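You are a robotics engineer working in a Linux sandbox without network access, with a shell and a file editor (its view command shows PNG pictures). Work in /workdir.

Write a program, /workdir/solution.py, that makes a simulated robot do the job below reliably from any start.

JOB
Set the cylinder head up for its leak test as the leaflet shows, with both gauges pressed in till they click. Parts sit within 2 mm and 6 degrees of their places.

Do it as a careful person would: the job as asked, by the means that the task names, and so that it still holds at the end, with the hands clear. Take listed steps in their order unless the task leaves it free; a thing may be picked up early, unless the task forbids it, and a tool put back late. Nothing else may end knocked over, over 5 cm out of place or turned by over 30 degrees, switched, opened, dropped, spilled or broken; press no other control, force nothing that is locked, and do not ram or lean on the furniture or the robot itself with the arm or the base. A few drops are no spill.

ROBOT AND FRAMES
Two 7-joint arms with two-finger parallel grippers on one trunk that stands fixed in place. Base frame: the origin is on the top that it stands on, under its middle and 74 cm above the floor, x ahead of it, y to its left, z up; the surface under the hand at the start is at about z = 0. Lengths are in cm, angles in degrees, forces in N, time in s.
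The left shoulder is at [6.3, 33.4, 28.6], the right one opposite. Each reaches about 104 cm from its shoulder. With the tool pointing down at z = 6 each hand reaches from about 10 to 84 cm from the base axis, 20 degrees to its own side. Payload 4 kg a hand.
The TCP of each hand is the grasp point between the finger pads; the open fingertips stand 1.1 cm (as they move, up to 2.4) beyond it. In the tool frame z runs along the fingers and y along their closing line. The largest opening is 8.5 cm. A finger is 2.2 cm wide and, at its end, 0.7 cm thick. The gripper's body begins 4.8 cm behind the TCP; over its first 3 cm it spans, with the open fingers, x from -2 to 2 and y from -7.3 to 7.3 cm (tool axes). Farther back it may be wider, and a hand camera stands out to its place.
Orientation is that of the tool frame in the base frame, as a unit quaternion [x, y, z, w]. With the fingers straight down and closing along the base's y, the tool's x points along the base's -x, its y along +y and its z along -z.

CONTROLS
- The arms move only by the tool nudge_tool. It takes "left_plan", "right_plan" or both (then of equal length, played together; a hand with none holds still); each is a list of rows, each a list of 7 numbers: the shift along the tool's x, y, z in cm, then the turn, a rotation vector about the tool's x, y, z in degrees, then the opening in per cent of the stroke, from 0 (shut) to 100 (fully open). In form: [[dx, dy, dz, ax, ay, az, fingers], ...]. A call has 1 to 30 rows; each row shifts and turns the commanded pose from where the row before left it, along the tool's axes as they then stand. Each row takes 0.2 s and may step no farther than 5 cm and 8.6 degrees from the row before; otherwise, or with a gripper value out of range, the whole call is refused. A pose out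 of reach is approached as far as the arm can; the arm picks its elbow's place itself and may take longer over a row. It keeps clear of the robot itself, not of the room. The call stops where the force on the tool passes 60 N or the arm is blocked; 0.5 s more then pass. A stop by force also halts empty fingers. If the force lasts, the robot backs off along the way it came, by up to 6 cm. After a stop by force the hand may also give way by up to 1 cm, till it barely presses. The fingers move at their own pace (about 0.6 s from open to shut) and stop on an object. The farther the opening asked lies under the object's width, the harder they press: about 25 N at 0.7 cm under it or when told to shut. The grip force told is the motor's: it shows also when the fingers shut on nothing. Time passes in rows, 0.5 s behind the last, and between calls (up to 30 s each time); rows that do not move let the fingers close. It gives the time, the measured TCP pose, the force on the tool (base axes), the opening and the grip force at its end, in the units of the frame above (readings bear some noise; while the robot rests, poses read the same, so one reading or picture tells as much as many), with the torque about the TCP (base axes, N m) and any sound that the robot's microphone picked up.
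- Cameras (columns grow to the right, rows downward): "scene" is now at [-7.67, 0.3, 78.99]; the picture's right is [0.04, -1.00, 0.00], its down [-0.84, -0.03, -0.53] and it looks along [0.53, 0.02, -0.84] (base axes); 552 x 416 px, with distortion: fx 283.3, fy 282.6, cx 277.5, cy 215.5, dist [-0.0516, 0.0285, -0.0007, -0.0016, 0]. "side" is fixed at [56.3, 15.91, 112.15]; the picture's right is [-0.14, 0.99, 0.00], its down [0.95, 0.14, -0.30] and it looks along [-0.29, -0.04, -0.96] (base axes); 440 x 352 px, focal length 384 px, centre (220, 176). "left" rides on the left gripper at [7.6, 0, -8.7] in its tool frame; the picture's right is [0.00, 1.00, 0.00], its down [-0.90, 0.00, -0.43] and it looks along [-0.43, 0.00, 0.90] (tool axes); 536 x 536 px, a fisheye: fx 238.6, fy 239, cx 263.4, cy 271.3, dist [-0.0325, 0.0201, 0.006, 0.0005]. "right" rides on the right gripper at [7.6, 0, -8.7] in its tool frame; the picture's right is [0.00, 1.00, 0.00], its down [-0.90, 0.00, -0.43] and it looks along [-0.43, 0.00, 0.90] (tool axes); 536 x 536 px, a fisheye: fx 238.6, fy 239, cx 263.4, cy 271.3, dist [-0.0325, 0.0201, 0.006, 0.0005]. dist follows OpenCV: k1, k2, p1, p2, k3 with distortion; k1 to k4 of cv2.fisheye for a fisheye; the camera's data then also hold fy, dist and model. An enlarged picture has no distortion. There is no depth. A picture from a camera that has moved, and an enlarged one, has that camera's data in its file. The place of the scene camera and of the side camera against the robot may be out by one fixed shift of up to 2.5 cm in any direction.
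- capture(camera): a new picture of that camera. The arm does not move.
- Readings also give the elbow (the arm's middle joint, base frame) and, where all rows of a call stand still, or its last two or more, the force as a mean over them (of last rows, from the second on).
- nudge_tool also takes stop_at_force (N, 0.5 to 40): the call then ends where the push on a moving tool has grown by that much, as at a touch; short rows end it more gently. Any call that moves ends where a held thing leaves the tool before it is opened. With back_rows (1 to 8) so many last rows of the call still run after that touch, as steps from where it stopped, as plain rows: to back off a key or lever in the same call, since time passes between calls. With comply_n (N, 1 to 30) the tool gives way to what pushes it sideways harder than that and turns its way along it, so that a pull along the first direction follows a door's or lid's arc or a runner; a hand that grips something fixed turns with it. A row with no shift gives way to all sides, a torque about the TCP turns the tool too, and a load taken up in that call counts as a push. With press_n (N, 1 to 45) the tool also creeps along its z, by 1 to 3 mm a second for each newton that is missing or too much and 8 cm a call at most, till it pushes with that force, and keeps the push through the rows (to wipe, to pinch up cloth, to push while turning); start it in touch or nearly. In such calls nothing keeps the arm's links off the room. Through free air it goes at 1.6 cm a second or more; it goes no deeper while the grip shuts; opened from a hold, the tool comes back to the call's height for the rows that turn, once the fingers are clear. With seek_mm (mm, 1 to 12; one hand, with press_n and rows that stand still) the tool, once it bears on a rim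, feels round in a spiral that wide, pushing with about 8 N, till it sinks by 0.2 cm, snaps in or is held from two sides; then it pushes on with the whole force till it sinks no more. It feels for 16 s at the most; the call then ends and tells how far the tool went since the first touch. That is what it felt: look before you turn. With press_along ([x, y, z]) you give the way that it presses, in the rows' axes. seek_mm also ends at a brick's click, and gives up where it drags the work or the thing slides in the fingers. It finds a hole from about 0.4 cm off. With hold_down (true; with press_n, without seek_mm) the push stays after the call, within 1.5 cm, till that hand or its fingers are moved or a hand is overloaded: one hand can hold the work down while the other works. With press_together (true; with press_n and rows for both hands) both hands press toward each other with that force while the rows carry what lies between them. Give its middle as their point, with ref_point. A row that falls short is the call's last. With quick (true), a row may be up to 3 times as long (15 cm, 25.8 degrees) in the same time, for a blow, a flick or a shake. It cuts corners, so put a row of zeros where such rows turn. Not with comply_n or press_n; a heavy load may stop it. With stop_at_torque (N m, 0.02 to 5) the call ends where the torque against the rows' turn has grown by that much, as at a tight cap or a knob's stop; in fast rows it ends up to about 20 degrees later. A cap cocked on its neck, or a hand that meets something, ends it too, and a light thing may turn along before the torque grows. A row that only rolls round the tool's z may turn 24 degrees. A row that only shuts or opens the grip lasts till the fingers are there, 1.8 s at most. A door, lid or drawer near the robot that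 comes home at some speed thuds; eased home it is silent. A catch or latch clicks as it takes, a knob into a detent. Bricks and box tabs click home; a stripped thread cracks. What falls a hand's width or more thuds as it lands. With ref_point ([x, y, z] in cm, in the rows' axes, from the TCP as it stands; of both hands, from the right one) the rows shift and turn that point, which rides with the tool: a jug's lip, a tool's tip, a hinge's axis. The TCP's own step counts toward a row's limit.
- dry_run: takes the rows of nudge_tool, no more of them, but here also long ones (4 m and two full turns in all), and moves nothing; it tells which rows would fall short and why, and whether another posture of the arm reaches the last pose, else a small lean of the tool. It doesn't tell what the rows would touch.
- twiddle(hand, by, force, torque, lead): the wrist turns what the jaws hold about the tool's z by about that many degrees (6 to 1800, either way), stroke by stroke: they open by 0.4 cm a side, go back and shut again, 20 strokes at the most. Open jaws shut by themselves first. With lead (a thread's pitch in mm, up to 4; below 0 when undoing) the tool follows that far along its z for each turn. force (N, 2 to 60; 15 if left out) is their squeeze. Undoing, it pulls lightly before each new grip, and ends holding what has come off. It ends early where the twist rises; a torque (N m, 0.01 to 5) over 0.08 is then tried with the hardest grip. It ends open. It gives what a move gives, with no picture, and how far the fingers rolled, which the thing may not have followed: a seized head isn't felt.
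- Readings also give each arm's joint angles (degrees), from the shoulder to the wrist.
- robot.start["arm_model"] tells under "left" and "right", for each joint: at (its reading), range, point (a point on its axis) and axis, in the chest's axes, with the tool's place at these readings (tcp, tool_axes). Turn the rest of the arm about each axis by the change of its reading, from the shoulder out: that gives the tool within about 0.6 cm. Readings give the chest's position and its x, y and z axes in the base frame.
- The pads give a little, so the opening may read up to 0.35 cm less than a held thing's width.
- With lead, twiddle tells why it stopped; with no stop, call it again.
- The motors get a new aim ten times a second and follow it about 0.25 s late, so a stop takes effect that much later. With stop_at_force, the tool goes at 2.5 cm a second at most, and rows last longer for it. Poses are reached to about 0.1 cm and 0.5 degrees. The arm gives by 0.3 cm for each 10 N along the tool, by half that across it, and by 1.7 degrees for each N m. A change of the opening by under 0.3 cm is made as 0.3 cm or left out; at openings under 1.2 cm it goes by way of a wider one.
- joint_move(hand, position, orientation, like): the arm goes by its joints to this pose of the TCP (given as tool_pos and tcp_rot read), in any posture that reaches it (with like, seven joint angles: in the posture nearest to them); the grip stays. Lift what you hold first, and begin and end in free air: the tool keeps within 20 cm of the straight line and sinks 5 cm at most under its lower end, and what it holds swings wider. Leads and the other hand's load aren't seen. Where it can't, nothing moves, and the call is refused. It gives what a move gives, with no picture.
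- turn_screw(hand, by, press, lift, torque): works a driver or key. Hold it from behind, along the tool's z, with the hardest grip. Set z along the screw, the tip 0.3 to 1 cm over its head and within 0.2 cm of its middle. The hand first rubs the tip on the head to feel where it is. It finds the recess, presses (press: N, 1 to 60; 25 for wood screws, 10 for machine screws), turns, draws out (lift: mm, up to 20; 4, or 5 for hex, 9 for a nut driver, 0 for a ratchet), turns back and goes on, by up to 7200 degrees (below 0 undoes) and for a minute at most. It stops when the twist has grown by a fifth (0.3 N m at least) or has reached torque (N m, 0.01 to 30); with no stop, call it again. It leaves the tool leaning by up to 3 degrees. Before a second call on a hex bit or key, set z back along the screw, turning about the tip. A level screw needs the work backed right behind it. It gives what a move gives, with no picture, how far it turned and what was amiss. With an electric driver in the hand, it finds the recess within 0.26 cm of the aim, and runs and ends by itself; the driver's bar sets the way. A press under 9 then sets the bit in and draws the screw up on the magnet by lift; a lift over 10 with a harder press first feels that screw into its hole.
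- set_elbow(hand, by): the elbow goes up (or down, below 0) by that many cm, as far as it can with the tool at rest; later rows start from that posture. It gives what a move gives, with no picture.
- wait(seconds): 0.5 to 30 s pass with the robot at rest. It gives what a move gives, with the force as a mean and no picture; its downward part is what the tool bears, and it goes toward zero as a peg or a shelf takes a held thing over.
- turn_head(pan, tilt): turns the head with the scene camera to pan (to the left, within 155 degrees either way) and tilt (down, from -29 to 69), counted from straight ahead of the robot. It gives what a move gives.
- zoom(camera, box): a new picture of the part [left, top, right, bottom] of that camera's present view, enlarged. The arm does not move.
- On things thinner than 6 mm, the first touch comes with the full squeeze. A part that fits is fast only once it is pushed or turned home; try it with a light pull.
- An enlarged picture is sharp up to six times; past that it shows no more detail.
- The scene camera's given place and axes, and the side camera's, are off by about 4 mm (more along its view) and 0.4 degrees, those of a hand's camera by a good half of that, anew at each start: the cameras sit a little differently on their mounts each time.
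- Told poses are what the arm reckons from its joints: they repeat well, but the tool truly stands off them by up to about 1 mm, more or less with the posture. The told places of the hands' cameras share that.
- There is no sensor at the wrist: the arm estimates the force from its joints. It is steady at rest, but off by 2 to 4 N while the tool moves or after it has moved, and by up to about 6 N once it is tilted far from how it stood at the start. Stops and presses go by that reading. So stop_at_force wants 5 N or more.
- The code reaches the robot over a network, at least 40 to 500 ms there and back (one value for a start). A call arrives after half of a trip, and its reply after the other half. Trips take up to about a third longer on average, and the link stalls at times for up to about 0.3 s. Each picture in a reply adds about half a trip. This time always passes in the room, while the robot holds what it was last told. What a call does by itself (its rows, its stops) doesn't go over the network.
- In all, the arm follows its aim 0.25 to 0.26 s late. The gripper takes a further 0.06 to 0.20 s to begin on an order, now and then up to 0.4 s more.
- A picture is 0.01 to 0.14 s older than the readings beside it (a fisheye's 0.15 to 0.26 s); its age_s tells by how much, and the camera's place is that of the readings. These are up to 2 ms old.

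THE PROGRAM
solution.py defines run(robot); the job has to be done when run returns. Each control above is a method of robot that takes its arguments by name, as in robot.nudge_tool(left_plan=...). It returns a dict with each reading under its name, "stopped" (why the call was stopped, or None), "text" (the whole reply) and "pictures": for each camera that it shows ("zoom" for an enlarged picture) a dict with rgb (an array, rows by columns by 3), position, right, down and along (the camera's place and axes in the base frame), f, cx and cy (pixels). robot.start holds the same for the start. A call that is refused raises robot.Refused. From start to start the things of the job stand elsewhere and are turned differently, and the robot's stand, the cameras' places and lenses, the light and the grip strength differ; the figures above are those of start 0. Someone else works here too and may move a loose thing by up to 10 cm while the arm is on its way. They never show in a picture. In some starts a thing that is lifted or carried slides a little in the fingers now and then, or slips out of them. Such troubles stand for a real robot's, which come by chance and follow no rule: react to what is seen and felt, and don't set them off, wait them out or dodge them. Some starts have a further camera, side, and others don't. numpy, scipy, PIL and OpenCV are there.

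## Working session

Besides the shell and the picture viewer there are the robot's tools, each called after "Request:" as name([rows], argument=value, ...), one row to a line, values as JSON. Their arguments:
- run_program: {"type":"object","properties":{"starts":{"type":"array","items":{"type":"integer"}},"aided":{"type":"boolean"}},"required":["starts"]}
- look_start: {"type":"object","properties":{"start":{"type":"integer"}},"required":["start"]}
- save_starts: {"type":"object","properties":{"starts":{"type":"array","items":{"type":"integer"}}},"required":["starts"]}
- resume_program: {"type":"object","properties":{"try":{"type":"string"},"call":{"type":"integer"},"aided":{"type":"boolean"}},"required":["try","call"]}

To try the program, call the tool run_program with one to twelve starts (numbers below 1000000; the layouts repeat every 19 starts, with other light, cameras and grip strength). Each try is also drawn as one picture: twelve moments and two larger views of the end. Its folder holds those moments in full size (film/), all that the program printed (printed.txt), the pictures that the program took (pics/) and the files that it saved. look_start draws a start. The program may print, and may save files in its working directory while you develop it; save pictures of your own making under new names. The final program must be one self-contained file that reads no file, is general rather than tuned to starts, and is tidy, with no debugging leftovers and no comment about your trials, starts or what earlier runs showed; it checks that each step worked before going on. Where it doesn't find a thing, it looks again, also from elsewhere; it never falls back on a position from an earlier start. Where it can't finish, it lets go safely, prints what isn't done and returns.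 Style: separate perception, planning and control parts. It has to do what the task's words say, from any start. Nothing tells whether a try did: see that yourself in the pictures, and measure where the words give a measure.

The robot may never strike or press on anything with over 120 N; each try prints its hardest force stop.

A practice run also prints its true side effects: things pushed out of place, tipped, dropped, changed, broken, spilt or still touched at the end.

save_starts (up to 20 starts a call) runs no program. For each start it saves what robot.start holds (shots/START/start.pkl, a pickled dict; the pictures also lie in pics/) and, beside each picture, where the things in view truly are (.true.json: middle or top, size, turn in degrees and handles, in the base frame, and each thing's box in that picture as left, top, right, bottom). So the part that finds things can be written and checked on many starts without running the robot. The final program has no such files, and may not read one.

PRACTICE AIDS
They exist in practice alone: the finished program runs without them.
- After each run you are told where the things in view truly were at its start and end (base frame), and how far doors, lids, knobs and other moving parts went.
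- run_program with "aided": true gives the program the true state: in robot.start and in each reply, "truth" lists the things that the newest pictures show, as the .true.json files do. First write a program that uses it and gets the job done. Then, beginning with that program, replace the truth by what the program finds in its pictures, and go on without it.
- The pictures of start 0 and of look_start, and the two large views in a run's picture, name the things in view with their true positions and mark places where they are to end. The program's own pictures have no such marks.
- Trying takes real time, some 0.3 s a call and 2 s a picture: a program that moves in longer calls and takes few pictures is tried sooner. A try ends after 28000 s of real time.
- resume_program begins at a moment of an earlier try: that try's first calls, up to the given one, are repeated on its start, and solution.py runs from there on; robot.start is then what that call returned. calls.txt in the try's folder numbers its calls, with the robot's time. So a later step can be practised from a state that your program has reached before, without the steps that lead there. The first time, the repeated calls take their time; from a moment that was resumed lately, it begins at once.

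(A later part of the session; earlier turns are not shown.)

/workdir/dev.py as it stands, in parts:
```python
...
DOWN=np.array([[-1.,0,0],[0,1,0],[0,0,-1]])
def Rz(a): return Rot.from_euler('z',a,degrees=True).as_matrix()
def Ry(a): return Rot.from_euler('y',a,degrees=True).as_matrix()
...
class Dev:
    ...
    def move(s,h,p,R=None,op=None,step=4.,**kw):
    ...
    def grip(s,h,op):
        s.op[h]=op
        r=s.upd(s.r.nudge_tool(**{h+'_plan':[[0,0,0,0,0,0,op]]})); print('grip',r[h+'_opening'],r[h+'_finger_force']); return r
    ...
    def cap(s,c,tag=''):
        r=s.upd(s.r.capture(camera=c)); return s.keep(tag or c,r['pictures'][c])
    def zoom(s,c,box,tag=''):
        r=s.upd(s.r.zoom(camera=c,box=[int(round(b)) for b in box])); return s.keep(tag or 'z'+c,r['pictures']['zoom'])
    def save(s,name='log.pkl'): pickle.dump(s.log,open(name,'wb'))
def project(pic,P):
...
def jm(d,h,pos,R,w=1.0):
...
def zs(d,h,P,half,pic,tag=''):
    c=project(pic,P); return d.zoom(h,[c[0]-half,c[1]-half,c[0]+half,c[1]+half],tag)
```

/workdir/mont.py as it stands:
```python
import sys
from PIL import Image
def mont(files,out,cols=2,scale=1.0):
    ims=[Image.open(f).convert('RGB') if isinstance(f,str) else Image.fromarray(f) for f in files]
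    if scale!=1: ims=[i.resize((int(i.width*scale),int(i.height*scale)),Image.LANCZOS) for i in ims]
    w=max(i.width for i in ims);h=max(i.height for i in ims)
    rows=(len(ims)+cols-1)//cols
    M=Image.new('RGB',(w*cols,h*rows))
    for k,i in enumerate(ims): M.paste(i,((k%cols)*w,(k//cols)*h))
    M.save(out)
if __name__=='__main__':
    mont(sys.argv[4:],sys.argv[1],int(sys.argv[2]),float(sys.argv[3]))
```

View /workdir/tmp/a.png

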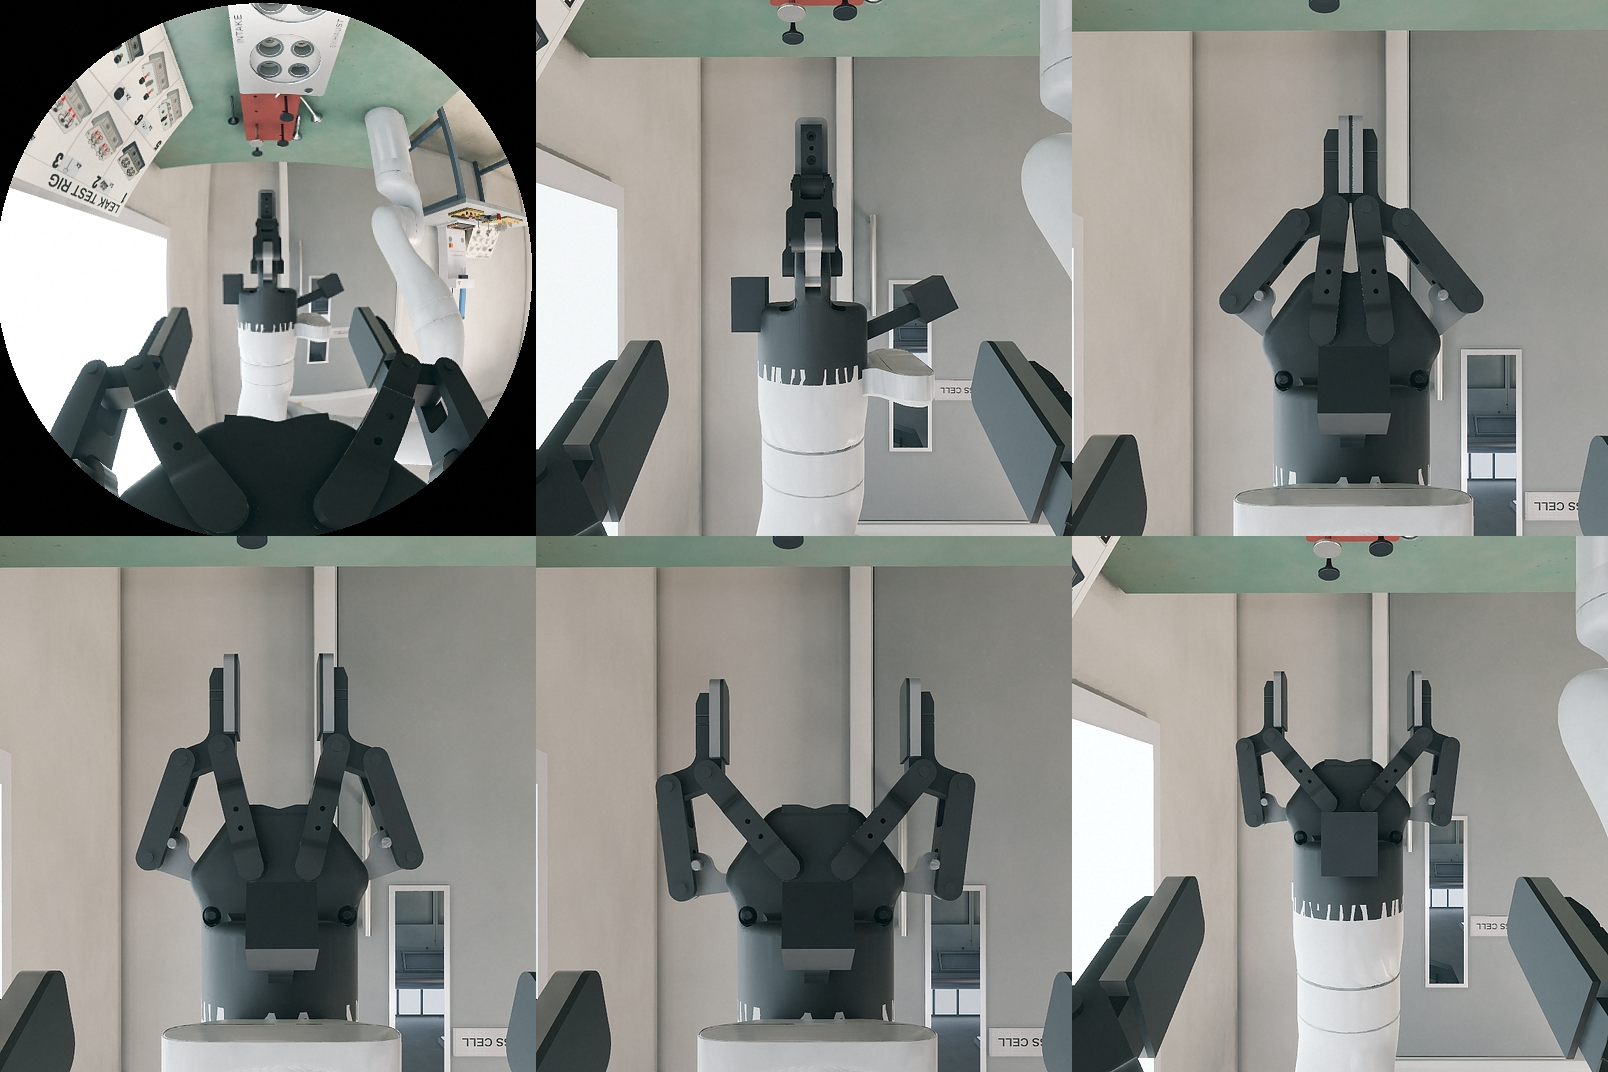

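View /workdir/tmp/b.png

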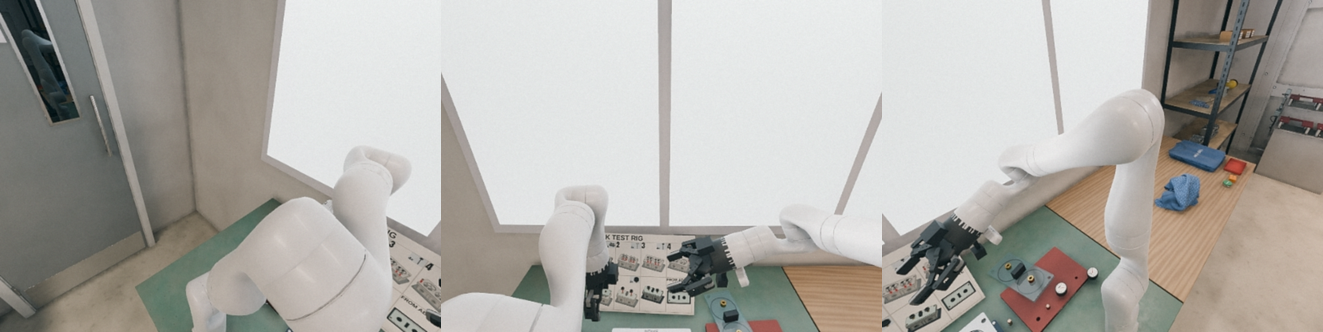

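```bash
cd /workdir; cat >> dev.py <<'EOF'
def ortho(pic,o,ex,ey,xr,yr,s=30,grid=1,lab=2,gain=1):
    import cv2
    xs=np.arange(xr[0],xr[1],1/s); ys=np.arange(yr[0],yr[1],1/s); X,Y=np.meshgrid(xs,ys)
    uv=project(pic,np.array(o)+X[...,None]*np.array(ex)+Y[...,None]*np.array(ey)).astype(np.float32)
    im=cv2.remap(pic['rgb'],uv[...,0],uv[...,1],cv2.INTER_CUBIC)
    if gain!=1: im=(255*(im/255.)**(1/gain)).astype(np.uint8)
    if grid:
        ov=im.copy()
        for x in np.arange(np.ceil(xr[0]/grid)*grid,xr[1],grid):
            u=int(round((x-xr[0])*s)); cv2.line(ov,(u,0),(u,9999),(255,255,0),1)
            if abs(x/lab-round(x/lab))<1e-6: cv2.putText(im,'%g'%x,(u+1,10),0,.35,(255,0,0)); cv2.putText(ov,'%g'%x,(u+1,10),0,.35,(255,0,0))
        for y in np.arange(np.ceil(yr[0]/grid)*grid,yr[1],grid):
            v=int(round((y-yr[0])*s)); cv2.line(ov,(0,v),(9999,v),(255,255,0),1)
            if abs(y/lab-round(y/lab))<1e-6: cv2.putText(im,'%g'%y,(0,v-1),0,.35,(255,0,0)); cv2.putText(ov,'%g'%y,(0,v-1),0,.35,(255,0,0))
        im=cv2.addWeighted(im,.7,ov,.3,0)
    return im
EOF
cat > tmp/g.py <<'EOF'
import sys; sys.path.insert(0,'/workdir')
from dev import *
from PIL import Image
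L=pickle.load(open('runs/005_start0/log.pkl','rb'))
def tool(l): return np.array(l['state']['left_tool_pos']),Rot.from_quat(l['state']['left_tcp_rot']).as_matrix()
p,R=tool(L[2]); a=ortho(L[2]['pic'],p,R[:,0],R[:,2],(-7,12),(-20,4),s=30,gain=1.6)
ims=[a]
for i in(3,11):
    p,R=tool(L[i]); ims.append(ortho(L[i]['pic'],p,R[:,1],R[:,2],(-8,8),(-20,4),s=30,gain=1.6))
Image.fromarray(np.hstack(ims)).save('tmp/a.png')
EOF
python3 tmp/g.py
```

```text
(no output)
```

View /workdir/tmp/a.png

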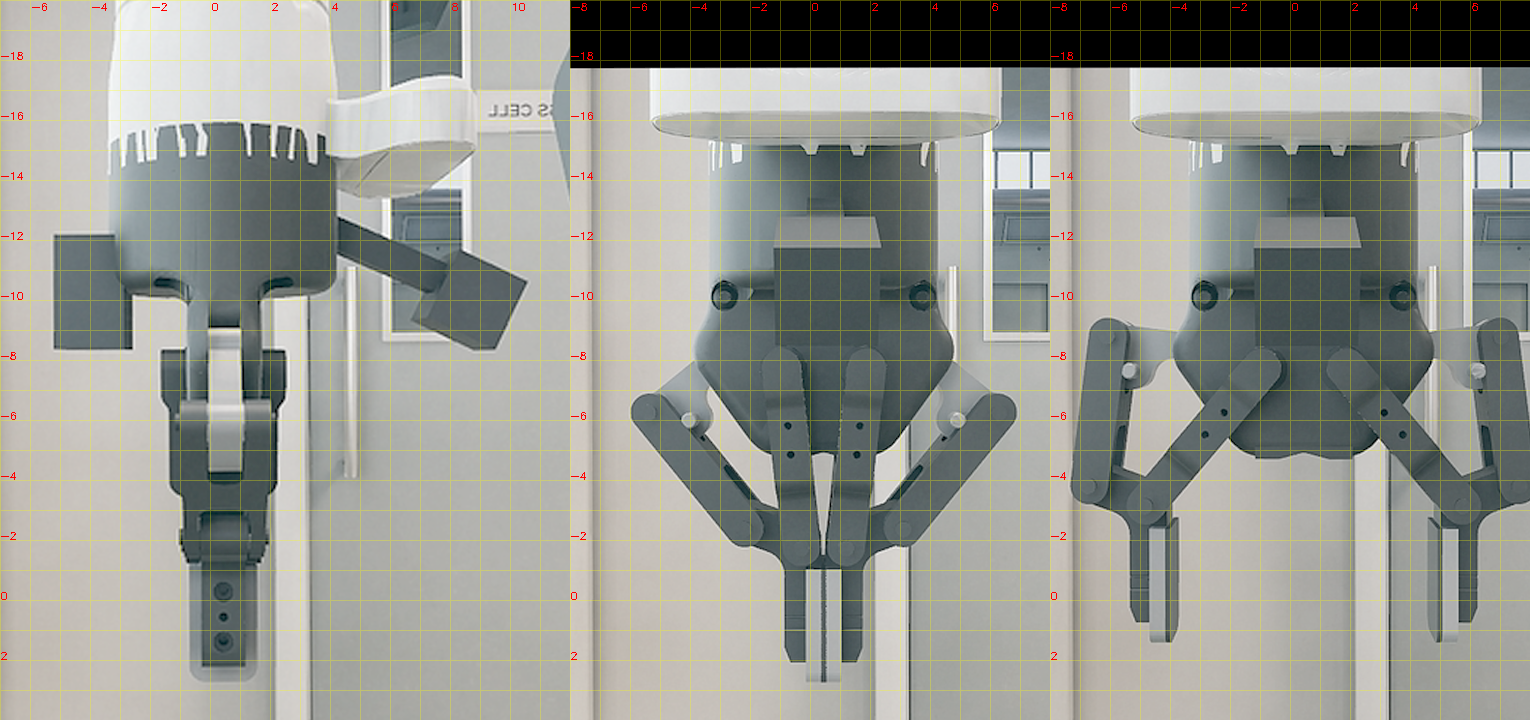

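```bash
cd /workdir; cat > solution.py <<'EOF'
import sys,os,time
sys.path.insert(0,'/workdir')
from dev import *
def run(robot):
    print(time.time())
    d=Dev(robot); T={}
    d.move('right',[35,-30,40],DOWN)
    d.move('left',[40,35,36],DOWN)
    for r in (robot.start,robot.capture(camera='scene'),robot.capture(camera='left'),robot.capture(camera='right')):
        for t in r['truth']:
            if t not in T.setdefault(t['name'],[]): T[t['name']].append(t)
    H=np.array(T['test head'][0]['centre'])+[0,0,5.3]
    pic=d.cap('right','base')
    def shot(h,P,half,tag):
        c=d.cap(h,'full'); d.log.pop(); return zs(d,h,P,half,c,tag)
    for h,other in(('left',None),('right',None)):
        for dx,dy,z,yaw,tilt in((4,0,22,0,0),(7,-6,18,0,0),(7,6,18,0,0),(-2,0,20,0,20),(0,3,22,50,0),(0,-3,22,-50,0)):
            jm(d,h,H*[1,1,0]+[dx,dy,z],Rz(yaw)@Ry(-tilt)@DOWN); robot.wait(seconds=.5)
            shot(h,H,110,'head')
            shot(h,H+[0,5.5,-1],50,'ch+');shot(h,H+[0,-5.5,-1],50,'ch-')
        for op in(0,50,100):
            d.grip(h,op); d.zoom(h,[163,240,363,400],'fingers')
        jm(d,h,[38,35 if h=='left' else -35,36],DOWN)
    P=np.array(T['test plate'][0]['centre'])
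    for dx,dy,z,yaw,tilt in((4,0,20,0,0),(7,-6,16,0,0),(7,6,16,0,0),(-6,0,14,0,30),(0,0,18,60,0)):
        jm(d,'right',P*[1,1,0]+[dx,dy,z],Rz(yaw)@Ry(-tilt)@DOWN); robot.wait(seconds=.5)
        shot('right',P,110,'plate'); shot('right',P,60,'plate2')
    for t in T['vacuum gauge']+T['deck dowel']:
        P=np.array(t['centre'])
        if t['tilt']>45:
            jm(d,'right',P*[1,1,0]+[7.6,0,15 if 'dowel' in t['name'] else 9],DOWN); shot('right',P,45,t['name'])
    d.log[0]['truth']=T
    d.save(); print(time.time())
EOF
```

```text
(no output)
```

Request:
run_program(starts=[15,2], aided=true)

```text
start 15: the program ran to its end; ended at 107 s after 152 calls; force stops 0; side effects: none; picture: runs/006_start15/film.png
truly, at the start (base frame, cm): intake valve middle [31.0, 41.8, 4.8], turned -90.0 degrees; intake valve middle [37.0, 36.6, 4.8], turned -90.0 degrees; intake valve middle [31.0, 31.4, 4.8], turned -90.0 degrees; intake valve middle [37.0, 26.2, 4.8], turned -90.0 degrees; exhaust valve middle [37.0, 41.8, 4.8], turned -90.0 degrees; exhaust valve middle [22.7, 39.3, 0.8], turned -53.0 degrees; exhaust valve middle [41.6, 48.5, 0.8], turned 1.0 degrees; exhaust valve middle [25.4, 27.0, 4.4], turned 7.0 degrees; deck dowel middle [38.6, -12.0, 1.3], turned 129.0 degrees; deck dowel middle [28.7, -11.2, 0.6], turned 180.0 degrees; test plate middle [43.0, -28.0, 3.6], turned -42.0 degrees; vacuum gauge middle [24.9, -44.0, 2.1], turned 149.0 degrees; vacuum gauge middle [24.9, -35.2, 2.7], turned -93.0 degrees; test head middle [32.5, 5.0, 5.3], turned -90.0 degrees; leak test leaflet middle [62.1, 13.6, 13.3], turned -88.0 degrees; valve board middle [34.0, 34.0, 1.7], turned -90.0 degrees
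truly, at the end (base frame, cm): intake valve middle [31.0, 41.8, 4.8], turned -90.0 degrees; intake valve middle [37.0, 36.6, 4.8], turned -90.0 degrees; intake valve middle [31.0, 31.4, 4.8], turned -90.0 degrees; intake valve middle [37.0, 26.2, 4.8], turned -90.0 degrees; exhaust valve middle [37.0, 41.8, 4.8], turned -90.0 degrees; exhaust valve middle [22.7, 39.3, 0.8], turned -53.0 degrees; exhaust valve middle [41.6, 48.5, 0.8], turned 1.0 degrees; exhaust valve middle [25.4, 27.0, 4.4], turned 7.0 degrees; deck dowel middle [38.6, -12.0, 1.3], turned 129.0 degrees; deck dowel middle [28.7, -11.2, 0.6], turned 180.0 degrees; test plate middle [43.0, -28.0, 3.6], turned -42.0 degrees; vacuum gauge middle [24.9, -44.0, 2.1], turned 149.0 degrees; vacuum gauge middle [24.9, -35.2, 2.7], turned -93.0 degrees; test head middle [32.5, 5.0, 5.3], turned -90.0 degrees; gauge board middle [32.3, -27.1, 0.7], turned -93.0 degrees; valve board middle [34.0, 34.0, 1.7], turned -90.0 degrees
 dq [-0.3  0.2 -0.7 -0.1  0.6 -0.2 -0.7] q [  17.   25.  -46.  100. -160.  -63.  -19.] t 6.6 1.2 None
grip 0.0 31.0
grip 4.28 0.1
grip 8.48 0.0
jm left [38. 35. 36.] err [0.01 0.03 0.03] [0. 0. 0.] dq [-0.3 -0.6  0.6 -0.1 -0.6  0.3  0.8] q [ -71.   26.  -98.   94. -154.  -90.  -28.] t 4.8 1.3 None
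jm right [36.5  5.  22. ] err [ 0.05 -0.04  0.01] [0.11 0.11 0.  ] dq [ 0.5 -0.   1.   0.1 -0.7 -0.   0.7] q [ 51.  28.   0.  85.  -0.  66. 129.] t 3.6 0.9 None
jm right [39.5 -1.  18. ] err [ 0.03 -0.05  0.03] [0.23 0.23 0.11] dq [ 0.3 -0.1  0.7  0.  -0.7  0.1  0.8] q [ 44.  28.   0.  94.  -0.  58. 136.] t 2.9 0.4 None
jm right [39.5 11.  18. ] err [-0.03  0.   -0.06] [-0.11  0.23  0.11] dq [-0.6  0.1 -1.  -0.1  0.6  0.2 -0.3] q [ 53.  39.  -0.  74.   0.  67. 127.] t 3.2 0.5 None
jm right [30.5  5.  20. ] err [ 0.01 -0.02  0.03] [-0.34 -0.04 -0.06] dq [ 0.4  0.1  0.5 -0.2 -0.3  0.4  0.3] q [ 70.  21.   0. 105.  25.  49.  94.] t 4.1 0.7 None
jm right [32.5  8.  22. ] err [ 0.05 -0.01  0.05] [0.   0.   0.05] dq [-0.8  0.2 -1.3 -0.   0.8  0.2 -0.5] q [ 36.  33. -35.  84.  20.  69. 157.] t 5.4 1.1 None
jm right [32.5  2.  22. ] err [-0.01 -0.06  0.06] [0.05 0.1  0.1 ] dq [ 0.  -0.2  0.4  0.1 -0.5 -0.1  0.5] q [ 25.  28. -41.  94.  20.  65.  59.] t 7.3 1.5 None
grip 0.0 31.7
grip 4.28 0.0
grip 8.52 0.0
jm right [ 38. -35.  36.] err [-0.01 -0.05  0.05] [-0.11  0.    0.  ] dq [ 0.6  1.3 -1.3 -0.1  1.3  0.9 -1.6] q [-71.  26. -98.  94.  26.  90. 152.] t 5.4 1.4 None
jm right [ 47. -28.  20.] err [ 0.02 -0.04 -0.04] [0.34 0.23 0.  ] dq [-0.4  0.2 -0.3 -0.2 -0.1  0.2  0.3] q [-31.  32. -58. 101.  30.  64. 144.] t 2.6 0.8 None
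jm right [ 50. -34.  16.] err [0.03 0.04 0.04] [ 0.   -0.11  0.  ] dq [-0.1  0.  -0.3  0.1  0.3 -0.  -0.2] q [-34.  37. -51.  99.  33.  60. 151.] t 3.4 0.5 None
jm right [ 50. -22.  16.] err [0.01 0.08 0.01] [-0.11 -0.11  0.  ] dq [ 0.1 -0.  -0.1  0.   0.2  0.  -0.3] q [-17.  38. -50.  97.  33.  61. 137.] t 2.9 0.5 None
no ik right [ 37. -28.  14.]
jm right [ 43. -28.  18.] err [-0.03 -0.02  0.02] [ 0.06 -0.1  -0.1 ] dq [-0.2 -0.7  0.6  0.1 -0.5 -0.8  0.4] q [-41.  58. -95. 109.  58.  84. 172.] t 5.6 0.8 None
jm right [ 32.5 -44.    9. ] err [-0.03  0.02  0.02] [0.   0.   0.11] dq [ 0.1 -0.5  0.4  0.  -0.4 -0.5  0.4] q [-73.  48. -78. 131.  61.  56. 135.] t 4.1 0.7 None
jm right [ 36.3 -11.2  15. ] err [0.   0.02 0.04] [-0.23 -0.11  0.  ] dq [ 0.   0.2 -0.4 -0.1  0.4  0.6 -0.5] q [ -9.  40. -69. 112.  44.  60. 100.] t 3.9 1.0 None
1798118438.0663836

start 2: the program ran to its end; ended at 138 s after 146 calls; force stops 0; side effects: none; picture: runs/006_start2/film.png
truly, at the start (base frame, cm): intake valve middle [22.9, 49.6, 3.4], turned 6.0 degrees; intake valve middle [30.6, 39.5, 4.8], turned -103.0 degrees; intake valve middle [23.6, 35.8, 4.8], turned -103.0 degrees; intake valve middle [28.2, 29.4, 4.8], turned -103.0 degrees; exhaust valve middle [31.2, 50.6, 0.8], turned -143.0 degrees; exhaust valve middle [24.8, 40.9, 4.8], turned -103.0 degrees; exhaust valve middle [29.4, 34.5, 4.8], turned -103.0 degrees; exhaust valve middle [22.4, 30.8, 4.8], turned -103.0 degrees; deck dowel middle [19.6, -36.4, 1.3], turned 30.0 degrees; deck dowel middle [43.2, -17.6, 1.3], turned -166.0 degrees; test plate middle [35.1, -19.7, 3.7], turned -89.0 degrees; vacuum gauge middle [24.1, -20.8, 2.7], turned -89.0 degrees; vacuum gauge middle [24.2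, -28.3, 2.7], turned -89.0 degrees; test head middle [27.5, 10.0, 5.3], turned -90.0 degrees; gauge board middle [31.1, -19.7, 0.7], turned -89.0 degrees; leak test leaflet middle [56.5, 20.2, 13.3], turned -89.0 degrees
truly, at the end (base frame, cm): intake valve middle [22.9, 49.6, 3.4], turned 6.0 degrees; intake valve middle [30.6, 39.5, 4.8], turned -103.0 degrees; intake valve middle [23.6, 35.8, 4.8], turned -103.0 degrees; intake valve middle [28.2, 29.4, 4.8], turned -103.0 degrees; exhaust valve middle [31.2, 50.6, 0.8], turned -143.0 degrees; exhaust valve middle [24.8, 40.9, 4.8], turned -103.0 degrees; exhaust valve middle [29.4, 34.5, 4.8], turned -103.0 degrees; exhaust valve middle [22.4, 30.8, 4.8], turned -103.0 degrees; deck dowel middle [19.6, -36.4, 1.3], turned 30.0 degrees; deck dowel middle [43.2, -17.6, 1.3], turned -166.0 degrees; test plate middle [35.1, -19.7, 3.7], turned -89.0 degrees; vacuum gauge middle [24.1, -20.8, 2.7], turned -89.0 degrees; vacuum gauge middle [24.2, -28.3, 2.7], turned -89.0 degrees; gauge board middle [31.1, -19.7, 0.7], turned -89.0 degrees; test head middle [27.5, 10.0, 5.3], turned -90.0 degrees; valve board middle [27.1, 37.7, 1.7], turned -103.0 degrees
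 69.    2.    0.  131. -152.  -43.  -89.] t 11.1 1.7 None
jm left [27.5 13.  22. ] err [ 0.   -0.03  0.  ] [-0.1  -0.05  0.05] dq [ 1.7 -0.6  2.2  0.  -0.9  0.2  0.9] q [ -11.   11.  -61.  118. -168.  -57. -106.] t 7.9 1.2 None
jm left [27.5  7.  22. ] err [0.01 0.02 0.01] [-0.1   0.05  0.05] dq [ 0.   0.   0.   0.  -0.   0.   0.1] q [  -4.   27.  -74.  111. -151.  -64.  -32.] t 8.2 1.3 None
grip 0.0 23.7
grip 4.28 0.1
grip 8.53 0.0
jm left [38. 35. 36.] err [-0.04 -0.01 -0.01] [-0.34 -0.11 -0.23] dq [-0.6 -0.4  0.2  0.2 -0.6  0.5  0.9] q [ -71.   26.  -98.   94. -154.  -90.  -28.] t 4.3 1.0 None
jm right [31.5 10.  22. ] err [ 0.01  0.05 -0.03] [-0.23  0.   -0.11] dq [-1.7  0.3 -2.9 -0.3  1.7  0.2 -1.5] q [ 59.  30.  -0.  83.   0.  67. 121.] t 4.4 1.3 None
jm right [34.5  4.  18. ] err [ 0.   -0.05  0.04] [-0.11  0.   -0.11] dq [-2.2  0.  -3.3 -0.1  1.9  0.1 -1.8] q [ 52.  28.  -0.  93.   0.  58. 128.] t 5.0 0.5 None
jm right [34.5 16.  18. ] err [-0.06  0.04  0.01] [-0.23 -0.11  0.  ] dq [-1.4  0.2 -3.  -0.3  2.3  0.3 -1.7] q [ 60.  41.  -0.  71.   0.  69. 120.] t 5.6 0.6 None
jm right [25.5 10.  20. ] err [-0.01  0.02 -0.01] [-0.09  0.3  -0.13] dq [ 0.4  0.1  0.7 -0.2 -0.7  0.   0.6] q [78. 25. -0. 99. 24. 54. 88.] t 6.1 1.0 None
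jm right [27.5 13.  22. ] err [ 0.03 -0.01 -0.03] [ 0.1   0.05 -0.1 ] dq [ 0.6 -0.4  1.3  0.2 -0.9 -0.4  0.6] q [ 46.  35. -33.  80.  19.  71. 150.] t 7.6 1.2 None
jm right [27.5  7.  22. ] err [0.   0.03 0.03] [ 0.15  0.06 -0.05] dq [-0.1 -0.1  0.   0.1 -0.1 -0.2 -0. ] q [ 47.  26. -21.  92.  10.  64.  59.] t 9.1 1.6 None
grip 0.0 24.3
grip 4.24 0.1
grip 8.53 0.0
jm right [ 38. -35.  36.] err [-0.02  0.    0.05] [ 0.11  0.   -0.11] dq [ 0.4  1.3 -1.4 -0.   1.1  0.8 -1.7] q [-71.  26. -98.  94.  26.  90. 152.] t 6.6 1.8 None
jm right [ 39.1 -19.7  20. ] err [-0.02 -0.01 -0.02] [-0.34 -0.11  0.  ] dq [ 0.3 -0.   0.   0.   0.1  0.1 -0.2] q [-26.  29. -67. 110.  30.  61. 126.] t 2.9 0.9 None
jm right [ 42.1 -25.7  16. ] err [-0.01  0.    0.01] [0.   0.   0.11] dq [-0.1  0.  -0.1  0.   0.1  0.1 -0.1] q [-31.  32. -60. 112.  34.  56. 134.] t 4.1 0.4 None
jm right [ 42.1 -13.7  16. ] err [-0.03  0.02  0.02] [-0.23  0.    0.11] dq [-0.   0.1 -0.3 -0.   0.2  0.2 -0.3] q [ -8.  35. -55. 105.  34.  58. 120.] t 4.7 0.6 None
no ik right [ 29.1 -19.7  14. ]
jm right [ 35.1 -19.7  18. ] err [-0.02  0.04 -0.01] [-0.06  0.1   0.  ] dq [-0.   0.8 -0.8 -0.   0.7  0.7 -0.9] q [-31.  35. -80. 118.  40.  62. 171.] t 9.1 0.8 None
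1798118445.4459565
```

```bash
cd /workdir; ls runs; for f in runs/00[67]*/printed.txt; do head -1 $f; tail -1 $f; grep -c refused $f; done
```

```text
002_start0
003_start0
005_start0
006_start15
006_start2
1798118354.2883697
1798118438.0663836
1
1798118355.3556666
1798118445.4459565
1
```

```bash
cd /workdir; cat > tmp/g.py <<'EOF'
import sys; sys.path.insert(0,'/workdir')
from dev import *
from PIL import Image
L=pickle.load(open('runs/006_start2/log.pkl','rb'))
print([(i,l['tag']) for i,l in enumerate(L)][::3])
a=ortho(L[22]['pic'],[27.5,10,10.6],[0,1,0],[1,0,0],(-15,15),(-8,7),s=50)
pl=[l for l in L if l['tag']=='plate']
Rp=Rz(1)
b=ortho(pl[0]['pic'],[35.1,-19.7,2.4],Rp[:,1],Rp[:,0],(-15,15),(-7,7),s=50)
Image.fromarray(np.vstack([a,b])).save('tmp/a.png')
M=pickle.load(open('runs/006_start15/log.pkl','rb'))
from mont import mont
mont([M[-2]['pic']['rgb'],M[-1]['pic']['rgb'],[l for l in L if l['tag']=='plate2'][2]['pic']['rgb']],'tmp/b.png',3)
EOF
python3 tmp/g.py
```

```text
[(0, 'base'), (3, 'ch-'), (6, 'ch-'), (9, 'ch-'), (12, 'ch-'), (15, 'ch-'), (18, 'ch-'), (21, 'fingers'), (24, 'ch-'), (27, 'ch-'), (30, 'ch-'), (33, 'ch-'), (36, 'ch-'), (39, 'ch-'), (42, 'fingers'), (45, 'plate'), (48, 'plate2'), (51, 'plate')]
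```

View /workdir/tmp/a.png

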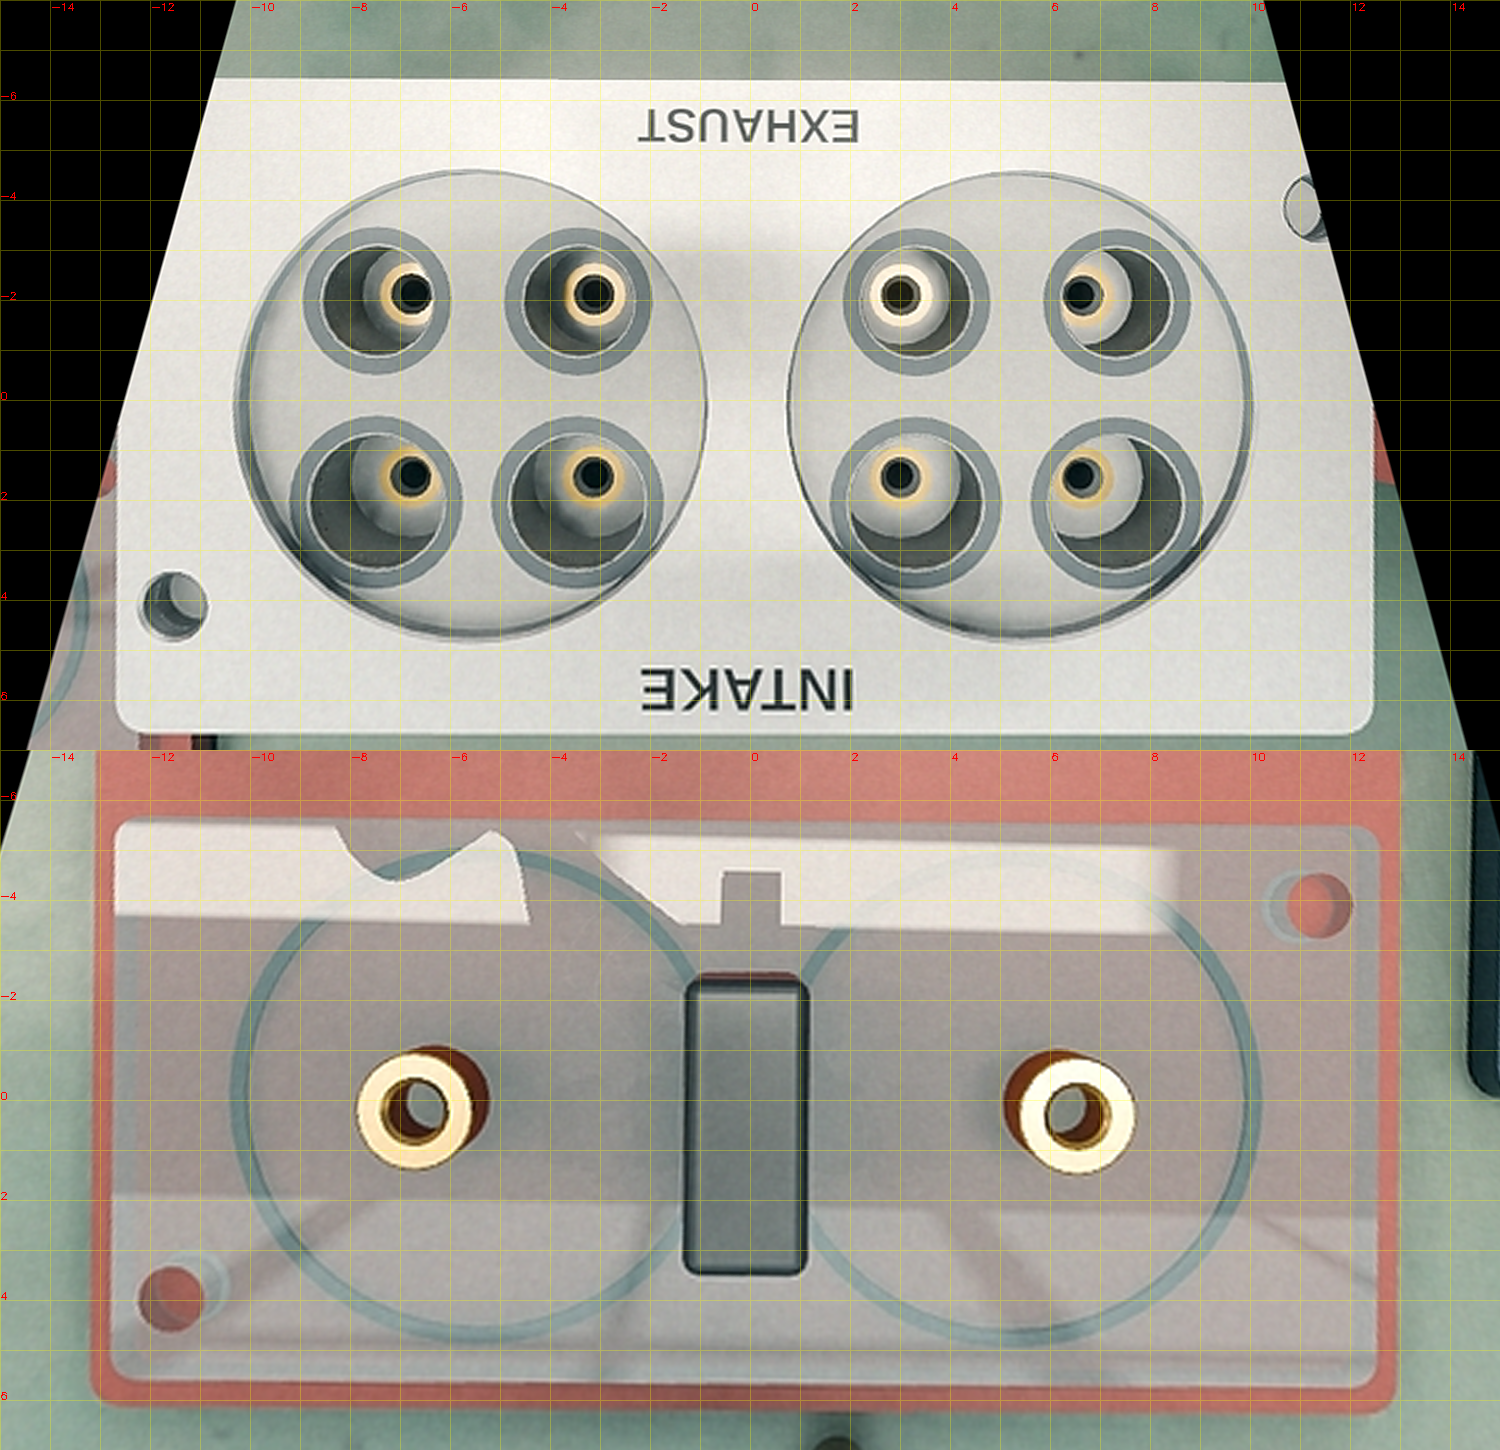

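View /workdir/tmp/b.png

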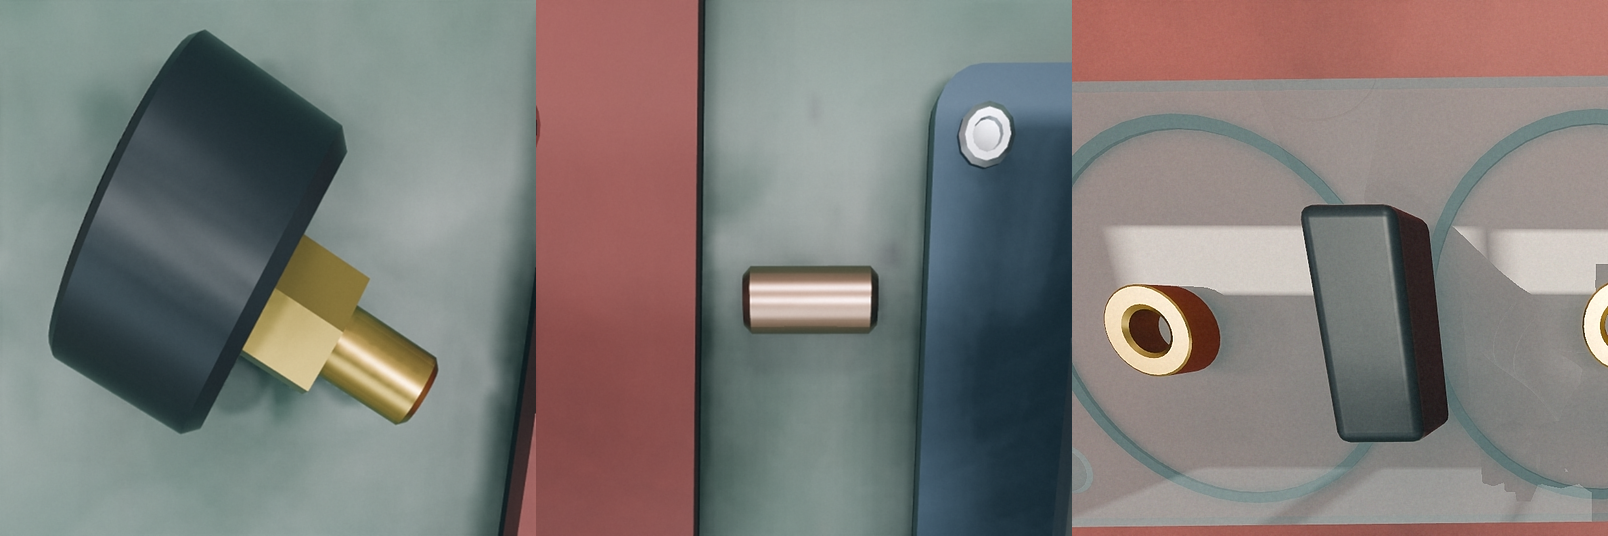

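```bash
cd /workdir; cat > src/00_head.py <<'EOF'
"""Sets the cylinder head up for its leak test.

The leaflet's order is kept: four intake valves, four exhaust valves, two
dowels, the test plate, two gauges.  Each part is found in the hand cameras'
pictures by fitting its outline, gripped, measured again in the hand against
its place, put in with a guarded move and checked in a last picture.

Lengths are in cm, angles in degrees, forces in N.  A pose is a 4 x 4 matrix.
The file has four parts: geometry and models, perception, planning, control.
"""
import itertools
from dataclasses import dataclass, field

import cv2
import numpy as np
from scipy import ndimage
from scipy.spatial.transform import Rotation

EOF
cat > src/10_geometry.py <<'EOF'

# =============================================================================
# Geometry
# =============================================================================

X, Y, Z = np.eye(3)


def norm(v):
    return np.linalg.norm(v, axis=-1)


def unit(v):
    v = np.asarray(v, float)
    return v / (norm(v)[..., None] + 1e-12)


def angle(a, b):
    return np.degrees(np.arccos(np.clip(np.sum(unit(a) * unit(b), -1), -1, 1)))


def turn(axis, degrees):
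    """Rotation matrices about a unit axis, for one angle or many."""
    return Rotation.from_rotvec(np.radians(degrees)[..., None] * np.asarray(axis, float)).as_matrix()


def rotvec(rotation):
    return Rotation.from_matrix(rotation).as_rotvec(degrees=True)


def pose(place=(0, 0, 0), rotation=np.eye(3)):
    matrix = np.eye(4)
    matrix[:3, :3], matrix[:3, 3] = rotation, place
    return matrix


def small_pose(six):
    """The pose for a shift and a rotation vector."""
    return pose(six[:3], cv2.Rodrigues(np.radians(six[3:6]))[0])


def inverse(matrix):
    return pose(-matrix[:3, 3] @ matrix[:3, :3], matrix[:3, :3].T)


def carry(matrix, points):
    return np.asarray(points, float) @ matrix[:3, :3].T + matrix[:3, 3]


def shifted(matrix, shift):
    return pose(matrix[:3, 3] + shift, matrix[:3, :3])


def frame(z, towards_x=None):
    """A rotation whose z is given and whose x lies as near to towards_x as it can."""
    z = unit(z)
    if towards_x is None:
        towards_x = X if abs(z[0]) < 0.9 else Y
    y = unit(np.cross(z, towards_x))
    return np.stack([np.cross(y, z), y, z], -1)


def least_turn(start, end):
    """The smallest rotation that takes one direction to another."""
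    return turn(unit(np.cross(start, end)), angle(start, end))


def between(a, b, share):
    turned = Rotation.from_rotvec(share * rotvec(a[:3, :3].T @ b[:3, :3]), degrees=True)
    return pose(a[:3, 3] + share * (b[:3, 3] - a[:3, 3]), a[:3, :3] @ turned.as_matrix())


def gap(a, b):
    """How far two poses are apart, as a length and an angle."""
    return norm(a[:3, 3] - b[:3, 3]), norm(rotvec(a[:3, :3].T @ b[:3, :3]))


def spread(low, high, step):
    return np.linspace(low, high, max(2, int(np.ceil(abs(high - low) / step)) + 1))


def grid(*axes):
    return np.stack(np.meshgrid(*axes, indexing="ij"), -1).reshape(-1, len(axes))


class Box:
    """A box between two corners, given in the frame of a pose."""

    def __init__(self, low, high, where=np.eye(4)):
        self.low, self.high = np.minimum(low, high).astype(float), np.maximum(low, high).astype(float)
        self.where = where

    def at(self, where):
        return Box(self.low, self.high, where @ self.where)

    def grown(self, by):
        return Box(self.low - by, self.high + by, self.where)

    def distance(self, points):
        local = carry(inverse(self.where), points)
        over = np.maximum(self.low - local, local - self.high)
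        return norm(np.maximum(over, 0)) + np.minimum(over.max(-1), 0)

    def hides(self, points, eye):
        """Whether the line of sight from the eye to each point passes through the box."""
        back = inverse(self.where)
        start = carry(back, eye)
        way = carry(back, points) - start
        way = np.where(np.abs(way) < 1e-9, 1e-9, way)
        a, b = (self.low - start) / way, (self.high - start) / way
        enter, leave = np.minimum(a, b).max(-1), np.maximum(a, b).min(-1)
        return (enter < leave) & (enter < 1) & (leave > 0)

    def skin(self, step):
        """Points on the box's faces."""
        points = grid(*[spread(a, b, step) for a, b in zip(self.low, self.high)])
        outer = (np.isclose(points, self.low) | np.isclose(points, self.high)).any(1)
        return carry(self.where, points[outer])

EOF
cat > tmp/core1.py <<'EOF'
import sys; sys.path.insert(0,'/workdir')
exec(open('/workdir/src/00_head.py').read()+open('/workdir/src/10_geometry.py').read())
import pickle
from scipy.optimize import least_squares
np.set_printoptions(precision=3,suppress=True,linewidth=200)
def campose(pic):
    U,_,V=np.linalg.svd(np.stack([pic['right'],pic['down'],pic['along']],1)); return pose(pic['position'],U@V)
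def proj(pic,T,P,off=0):
    c=carry(T,P); return c[:,:2]/c[:,2:]*pic['f']+[pic['cx']+off,pic['cy']+off]
def match(img,uv,n,pol,reach):
    s=np.arange(-reach-1,reach+1.01,.5); t=n[:,::-1]*[1,-1]
    g=uv[:,None,:]+s[None,:,None]*n[:,None,:]
    pr=sum(cv2.remap(img,(g+k*t[:,None]).astype(np.float32),None,cv2.INTER_LINEAR) for k in(-1.5,0,1.5))/3
    d=(pr[:,2:]-pr[:,:-2]).mean(-1); d=np.where(pol[:,None]==0,np.abs(d),d*pol[:,None])
    pk=(d[:,1:-1]>=d[:,:-2])&(d[:,1:-1]>d[:,2:]); ss=s[2:-2]
    sc=np.where(pk,np.minimum(d[:,1:-1],15)*np.exp(-.5*(ss/(reach*.6))**2),0); k=sc.argmax(1); i=np.arange(len(k))
    a,b,c=d[i,k],d[i,k+1],d[i,k+2]; o=ss[k]+.5*.5*(a-c)/np.minimum(a-2*b+c,-1e-6)
    ok=(sc.max(1)>0)&(b>3)&(uv>5).all(1)&(uv<530).all(1)
    return uv+o[:,None]*n,ok
def circ(c,r,pol,n=48):
    a=np.linspace(0,2*np.pi,n,endpoint=False); e=np.stack([np.cos(a),np.sin(a),0*a],1)
    return np.array(c)+r*e,e,np.full(n,pol)
def line(a,b,nrm,pol,n=30):
    s=np.linspace(0,1,n)[:,None]; return np.array(a)*(1-s)+np.array(b)*s,np.tile(nrm,(n,1)),np.full(n,pol)
def bundle(pics,model,d0,T0,reaches,vis=None,fixed=()):
    keys=list(d0); imgs=[cv2.GaussianBlur(p['rgb'].astype(np.float32),(0,0),.7) for p in pics]
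    groups={}
    gi=[groups.setdefault(tuple(np.round(p['position']/3)),len(groups)) for p in pics]
    G=len(groups); x=np.r_[np.zeros(6),np.zeros(6),0,np.zeros(6*G),[d0[k] for k in keys]]
    def unpack(x):
        D=dict(zip(keys,x[13+6*G:])); T=T0@small_pose(x[:6]); M=model(D)
        P,N,pol=[np.concatenate(a) for a in zip(*M)]
        Ts=[inverse(campose(p)@small_pose(x[6:12])@small_pose(x[13+6*g:19+6*g]))@T for p,g in zip(pics,gi)]
        return D,P,N,pol,Ts,np.concatenate([[i]*len(m[0]) for i,m in enumerate(M)])
    for reach in reaches:
        D,P,N,pol,Ts,lab=unpack(x); ms=[]
        for p,im,T in zip(pics,imgs,Ts):
            uv=proj(p,T,P,x[12]); tg=proj(p,T,P+.01*np.cross(N,Z),x[12])-uv; n=unit(tg[:,::-1]*[1,-1]); n*=np.sign(np.sum(n*(proj(p,T,P+.01*N,x[12])-uv),1))[:,None]
            sc=p['f']/carry(T,P)[:,2]; m,ok=match(im,uv,n,pol,max(2,reach*np.median(sc)))
            if vis: ok&=vis(D,P,inverse(T)[:3,3],lab)
            ms.append((m,n,ok,sc))
        def res(x):
            D,P,N,pol,Ts,_=unpack(x)
            r=[(np.sum((proj(p,T,P,x[12])-m)*n,1)/sc)[ok]/(reach/4) for p,T,(m,n,ok,sc) in zip(pics,Ts,ms)]
            r=np.concatenate(r); r=np.sign(r)*np.sqrt(np.log1p(r*r))
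            dx=np.array([(D[k]-d0[k])/(.001 if k in fixed else .3) for k in keys])
            return np.r_[r/3,x[:6]/[.5,.5,.5,2,2,2],x[6:12]/.3,x[12],x[13:13+6*G]/np.tile([.04]*3+[.08]*3,G),dx]
        x=least_squares(res,x,max_nfev=6).x
    D,P,N,pol,Ts,lab=unpack(x)
    print('obj',x[:6],'mount',x[6:12],'pix',x[12].round(2)); print('per view',x[13:13+6*G].reshape(-1,6).std(0))
    print({k:round(float(v),3) for k,v in D.items()})
    return D,Ts,P,x
EOF
cat > tmp/fithead.py <<'EOF'
exec(open('/workdir/tmp/core1.py').read())
def model(D):
    M=[]
    for cy in(-1,1):
        for dy in(-1,1):
            y=cy*D['cy']+dy*D['dy']
            for x,r in((D['xi'],D['ri']),(D['xe'],D['re'])):
                M.append(circ([x,y,D['zs']],r,1,32)); M.append(circ([x,y,D['zg']],D['rg'],1,16))
        M.append(circ([0,cy*D['cy'],0],D['rc'],1,60)); M.append(circ([-cy*D['hx'],cy*D['hy'],0],D['rh'],1,24))
        M.append(line([cy*D['wx'],-11,0],[cy*D['wx'],11,0],[cy,0,0],-1)); M.append(line([-5,cy*D['wy'],0],[5,cy*D['wy'],0],[0,cy,0],-1))
    return M
d0=dict(cy=5.5,dy=2.1,xi=2.1,xe=-2.1,ri=1.78,re=1.53,zs=-.6,zg=-2.6,rg=.46,rc=4.7,hx=4,hy=11.4,rh=.7,wx=6.5,wy=12.6)
def vis(D,P,eye,lab):
    deep=P[:,2]<-1.5; s=(D['zs']-P[:,2])/(eye[2]-P[:,2]); return ~deep|(s*norm(eye[:2]-P[:,:2])<.6)
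for f,H,rng in(('runs/006_start2',[27.5,10,10.6],range(22,40)),('runs/006_start15',[32.5,5,10.6],range(1,19)),('runs/006_start15',[32.5,5,10.6],range(22,40))):
    L=pickle.load(open(f+'/log.pkl','rb')); pics=[L[i]['pic'] for i in rng]
    bundle(pics,model,d0,pose(H),[.5,.25,.12,.06],vis)
EOF
time python3 tmp/fithead.py
```

```text
obj [ 0.125 -0.032 -0.13  -0.029 -0.087 -0.098] mount [-0.061  0.017  0.04   0.168  0.211  0.007] pix -0.36
per view [0.015 0.008 0.019 0.02  0.045 0.03 ]
{'cy': 5.516, 'dy': 2.057, 'xi': 2.043, 'xe': -2.069, 'ri': 1.765, 're': 1.515, 'zs': -0.363, 'zg': -2.442, 'rg': 0.455, 'rc': 4.683, 'hx': 4.017, 'hy': 11.444, 'rh': 0.638, 'wx': 6.581, 'wy': 12.655}
obj [-0.043 -0.151 -0.094 -0.055  0.161 -0.123] mount [ 0.05   0.008  0.003  0.056  0.125 -0.146] pix -0.36
per view [0.015 0.011 0.015 0.045 0.054 0.014]
{'cy': 5.511, 'dy': 2.055, 'xi': 2.041, 'xe': -2.069, 'ri': 1.762, 're': 1.513, 'zs': -0.358, 'zg': -2.427, 'rg': 0.452, 'rc': 4.684, 'hx': 4.014, 'hy': 11.439, 'rh': 0.634, 'wx': 6.576, 'wy': 12.653}
obj [-0.012  0.019 -0.262 -0.02   0.12   0.083] mount [-0.05   0.136 -0.374 -0.075 -0.16   0.033] pix -0.35
per view [0.019 0.013 0.015 0.014 0.047 0.027]
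{'cy': 5.519, 'dy': 2.058, 'xi': 2.044, 'xe': -2.071, 'ri': 1.765, 're': 1.515, 'zs': -0.358, 'zg': -2.435, 'rg': 0.453, 'rc': 4.689, 'hx': 4.019, 'hy': 11.453, 'rh': 0.636, 'wx': 6.587, 'wy': 12.666}
real	0m15.755s
user	0m22.409s
sys	0m0.376s
```

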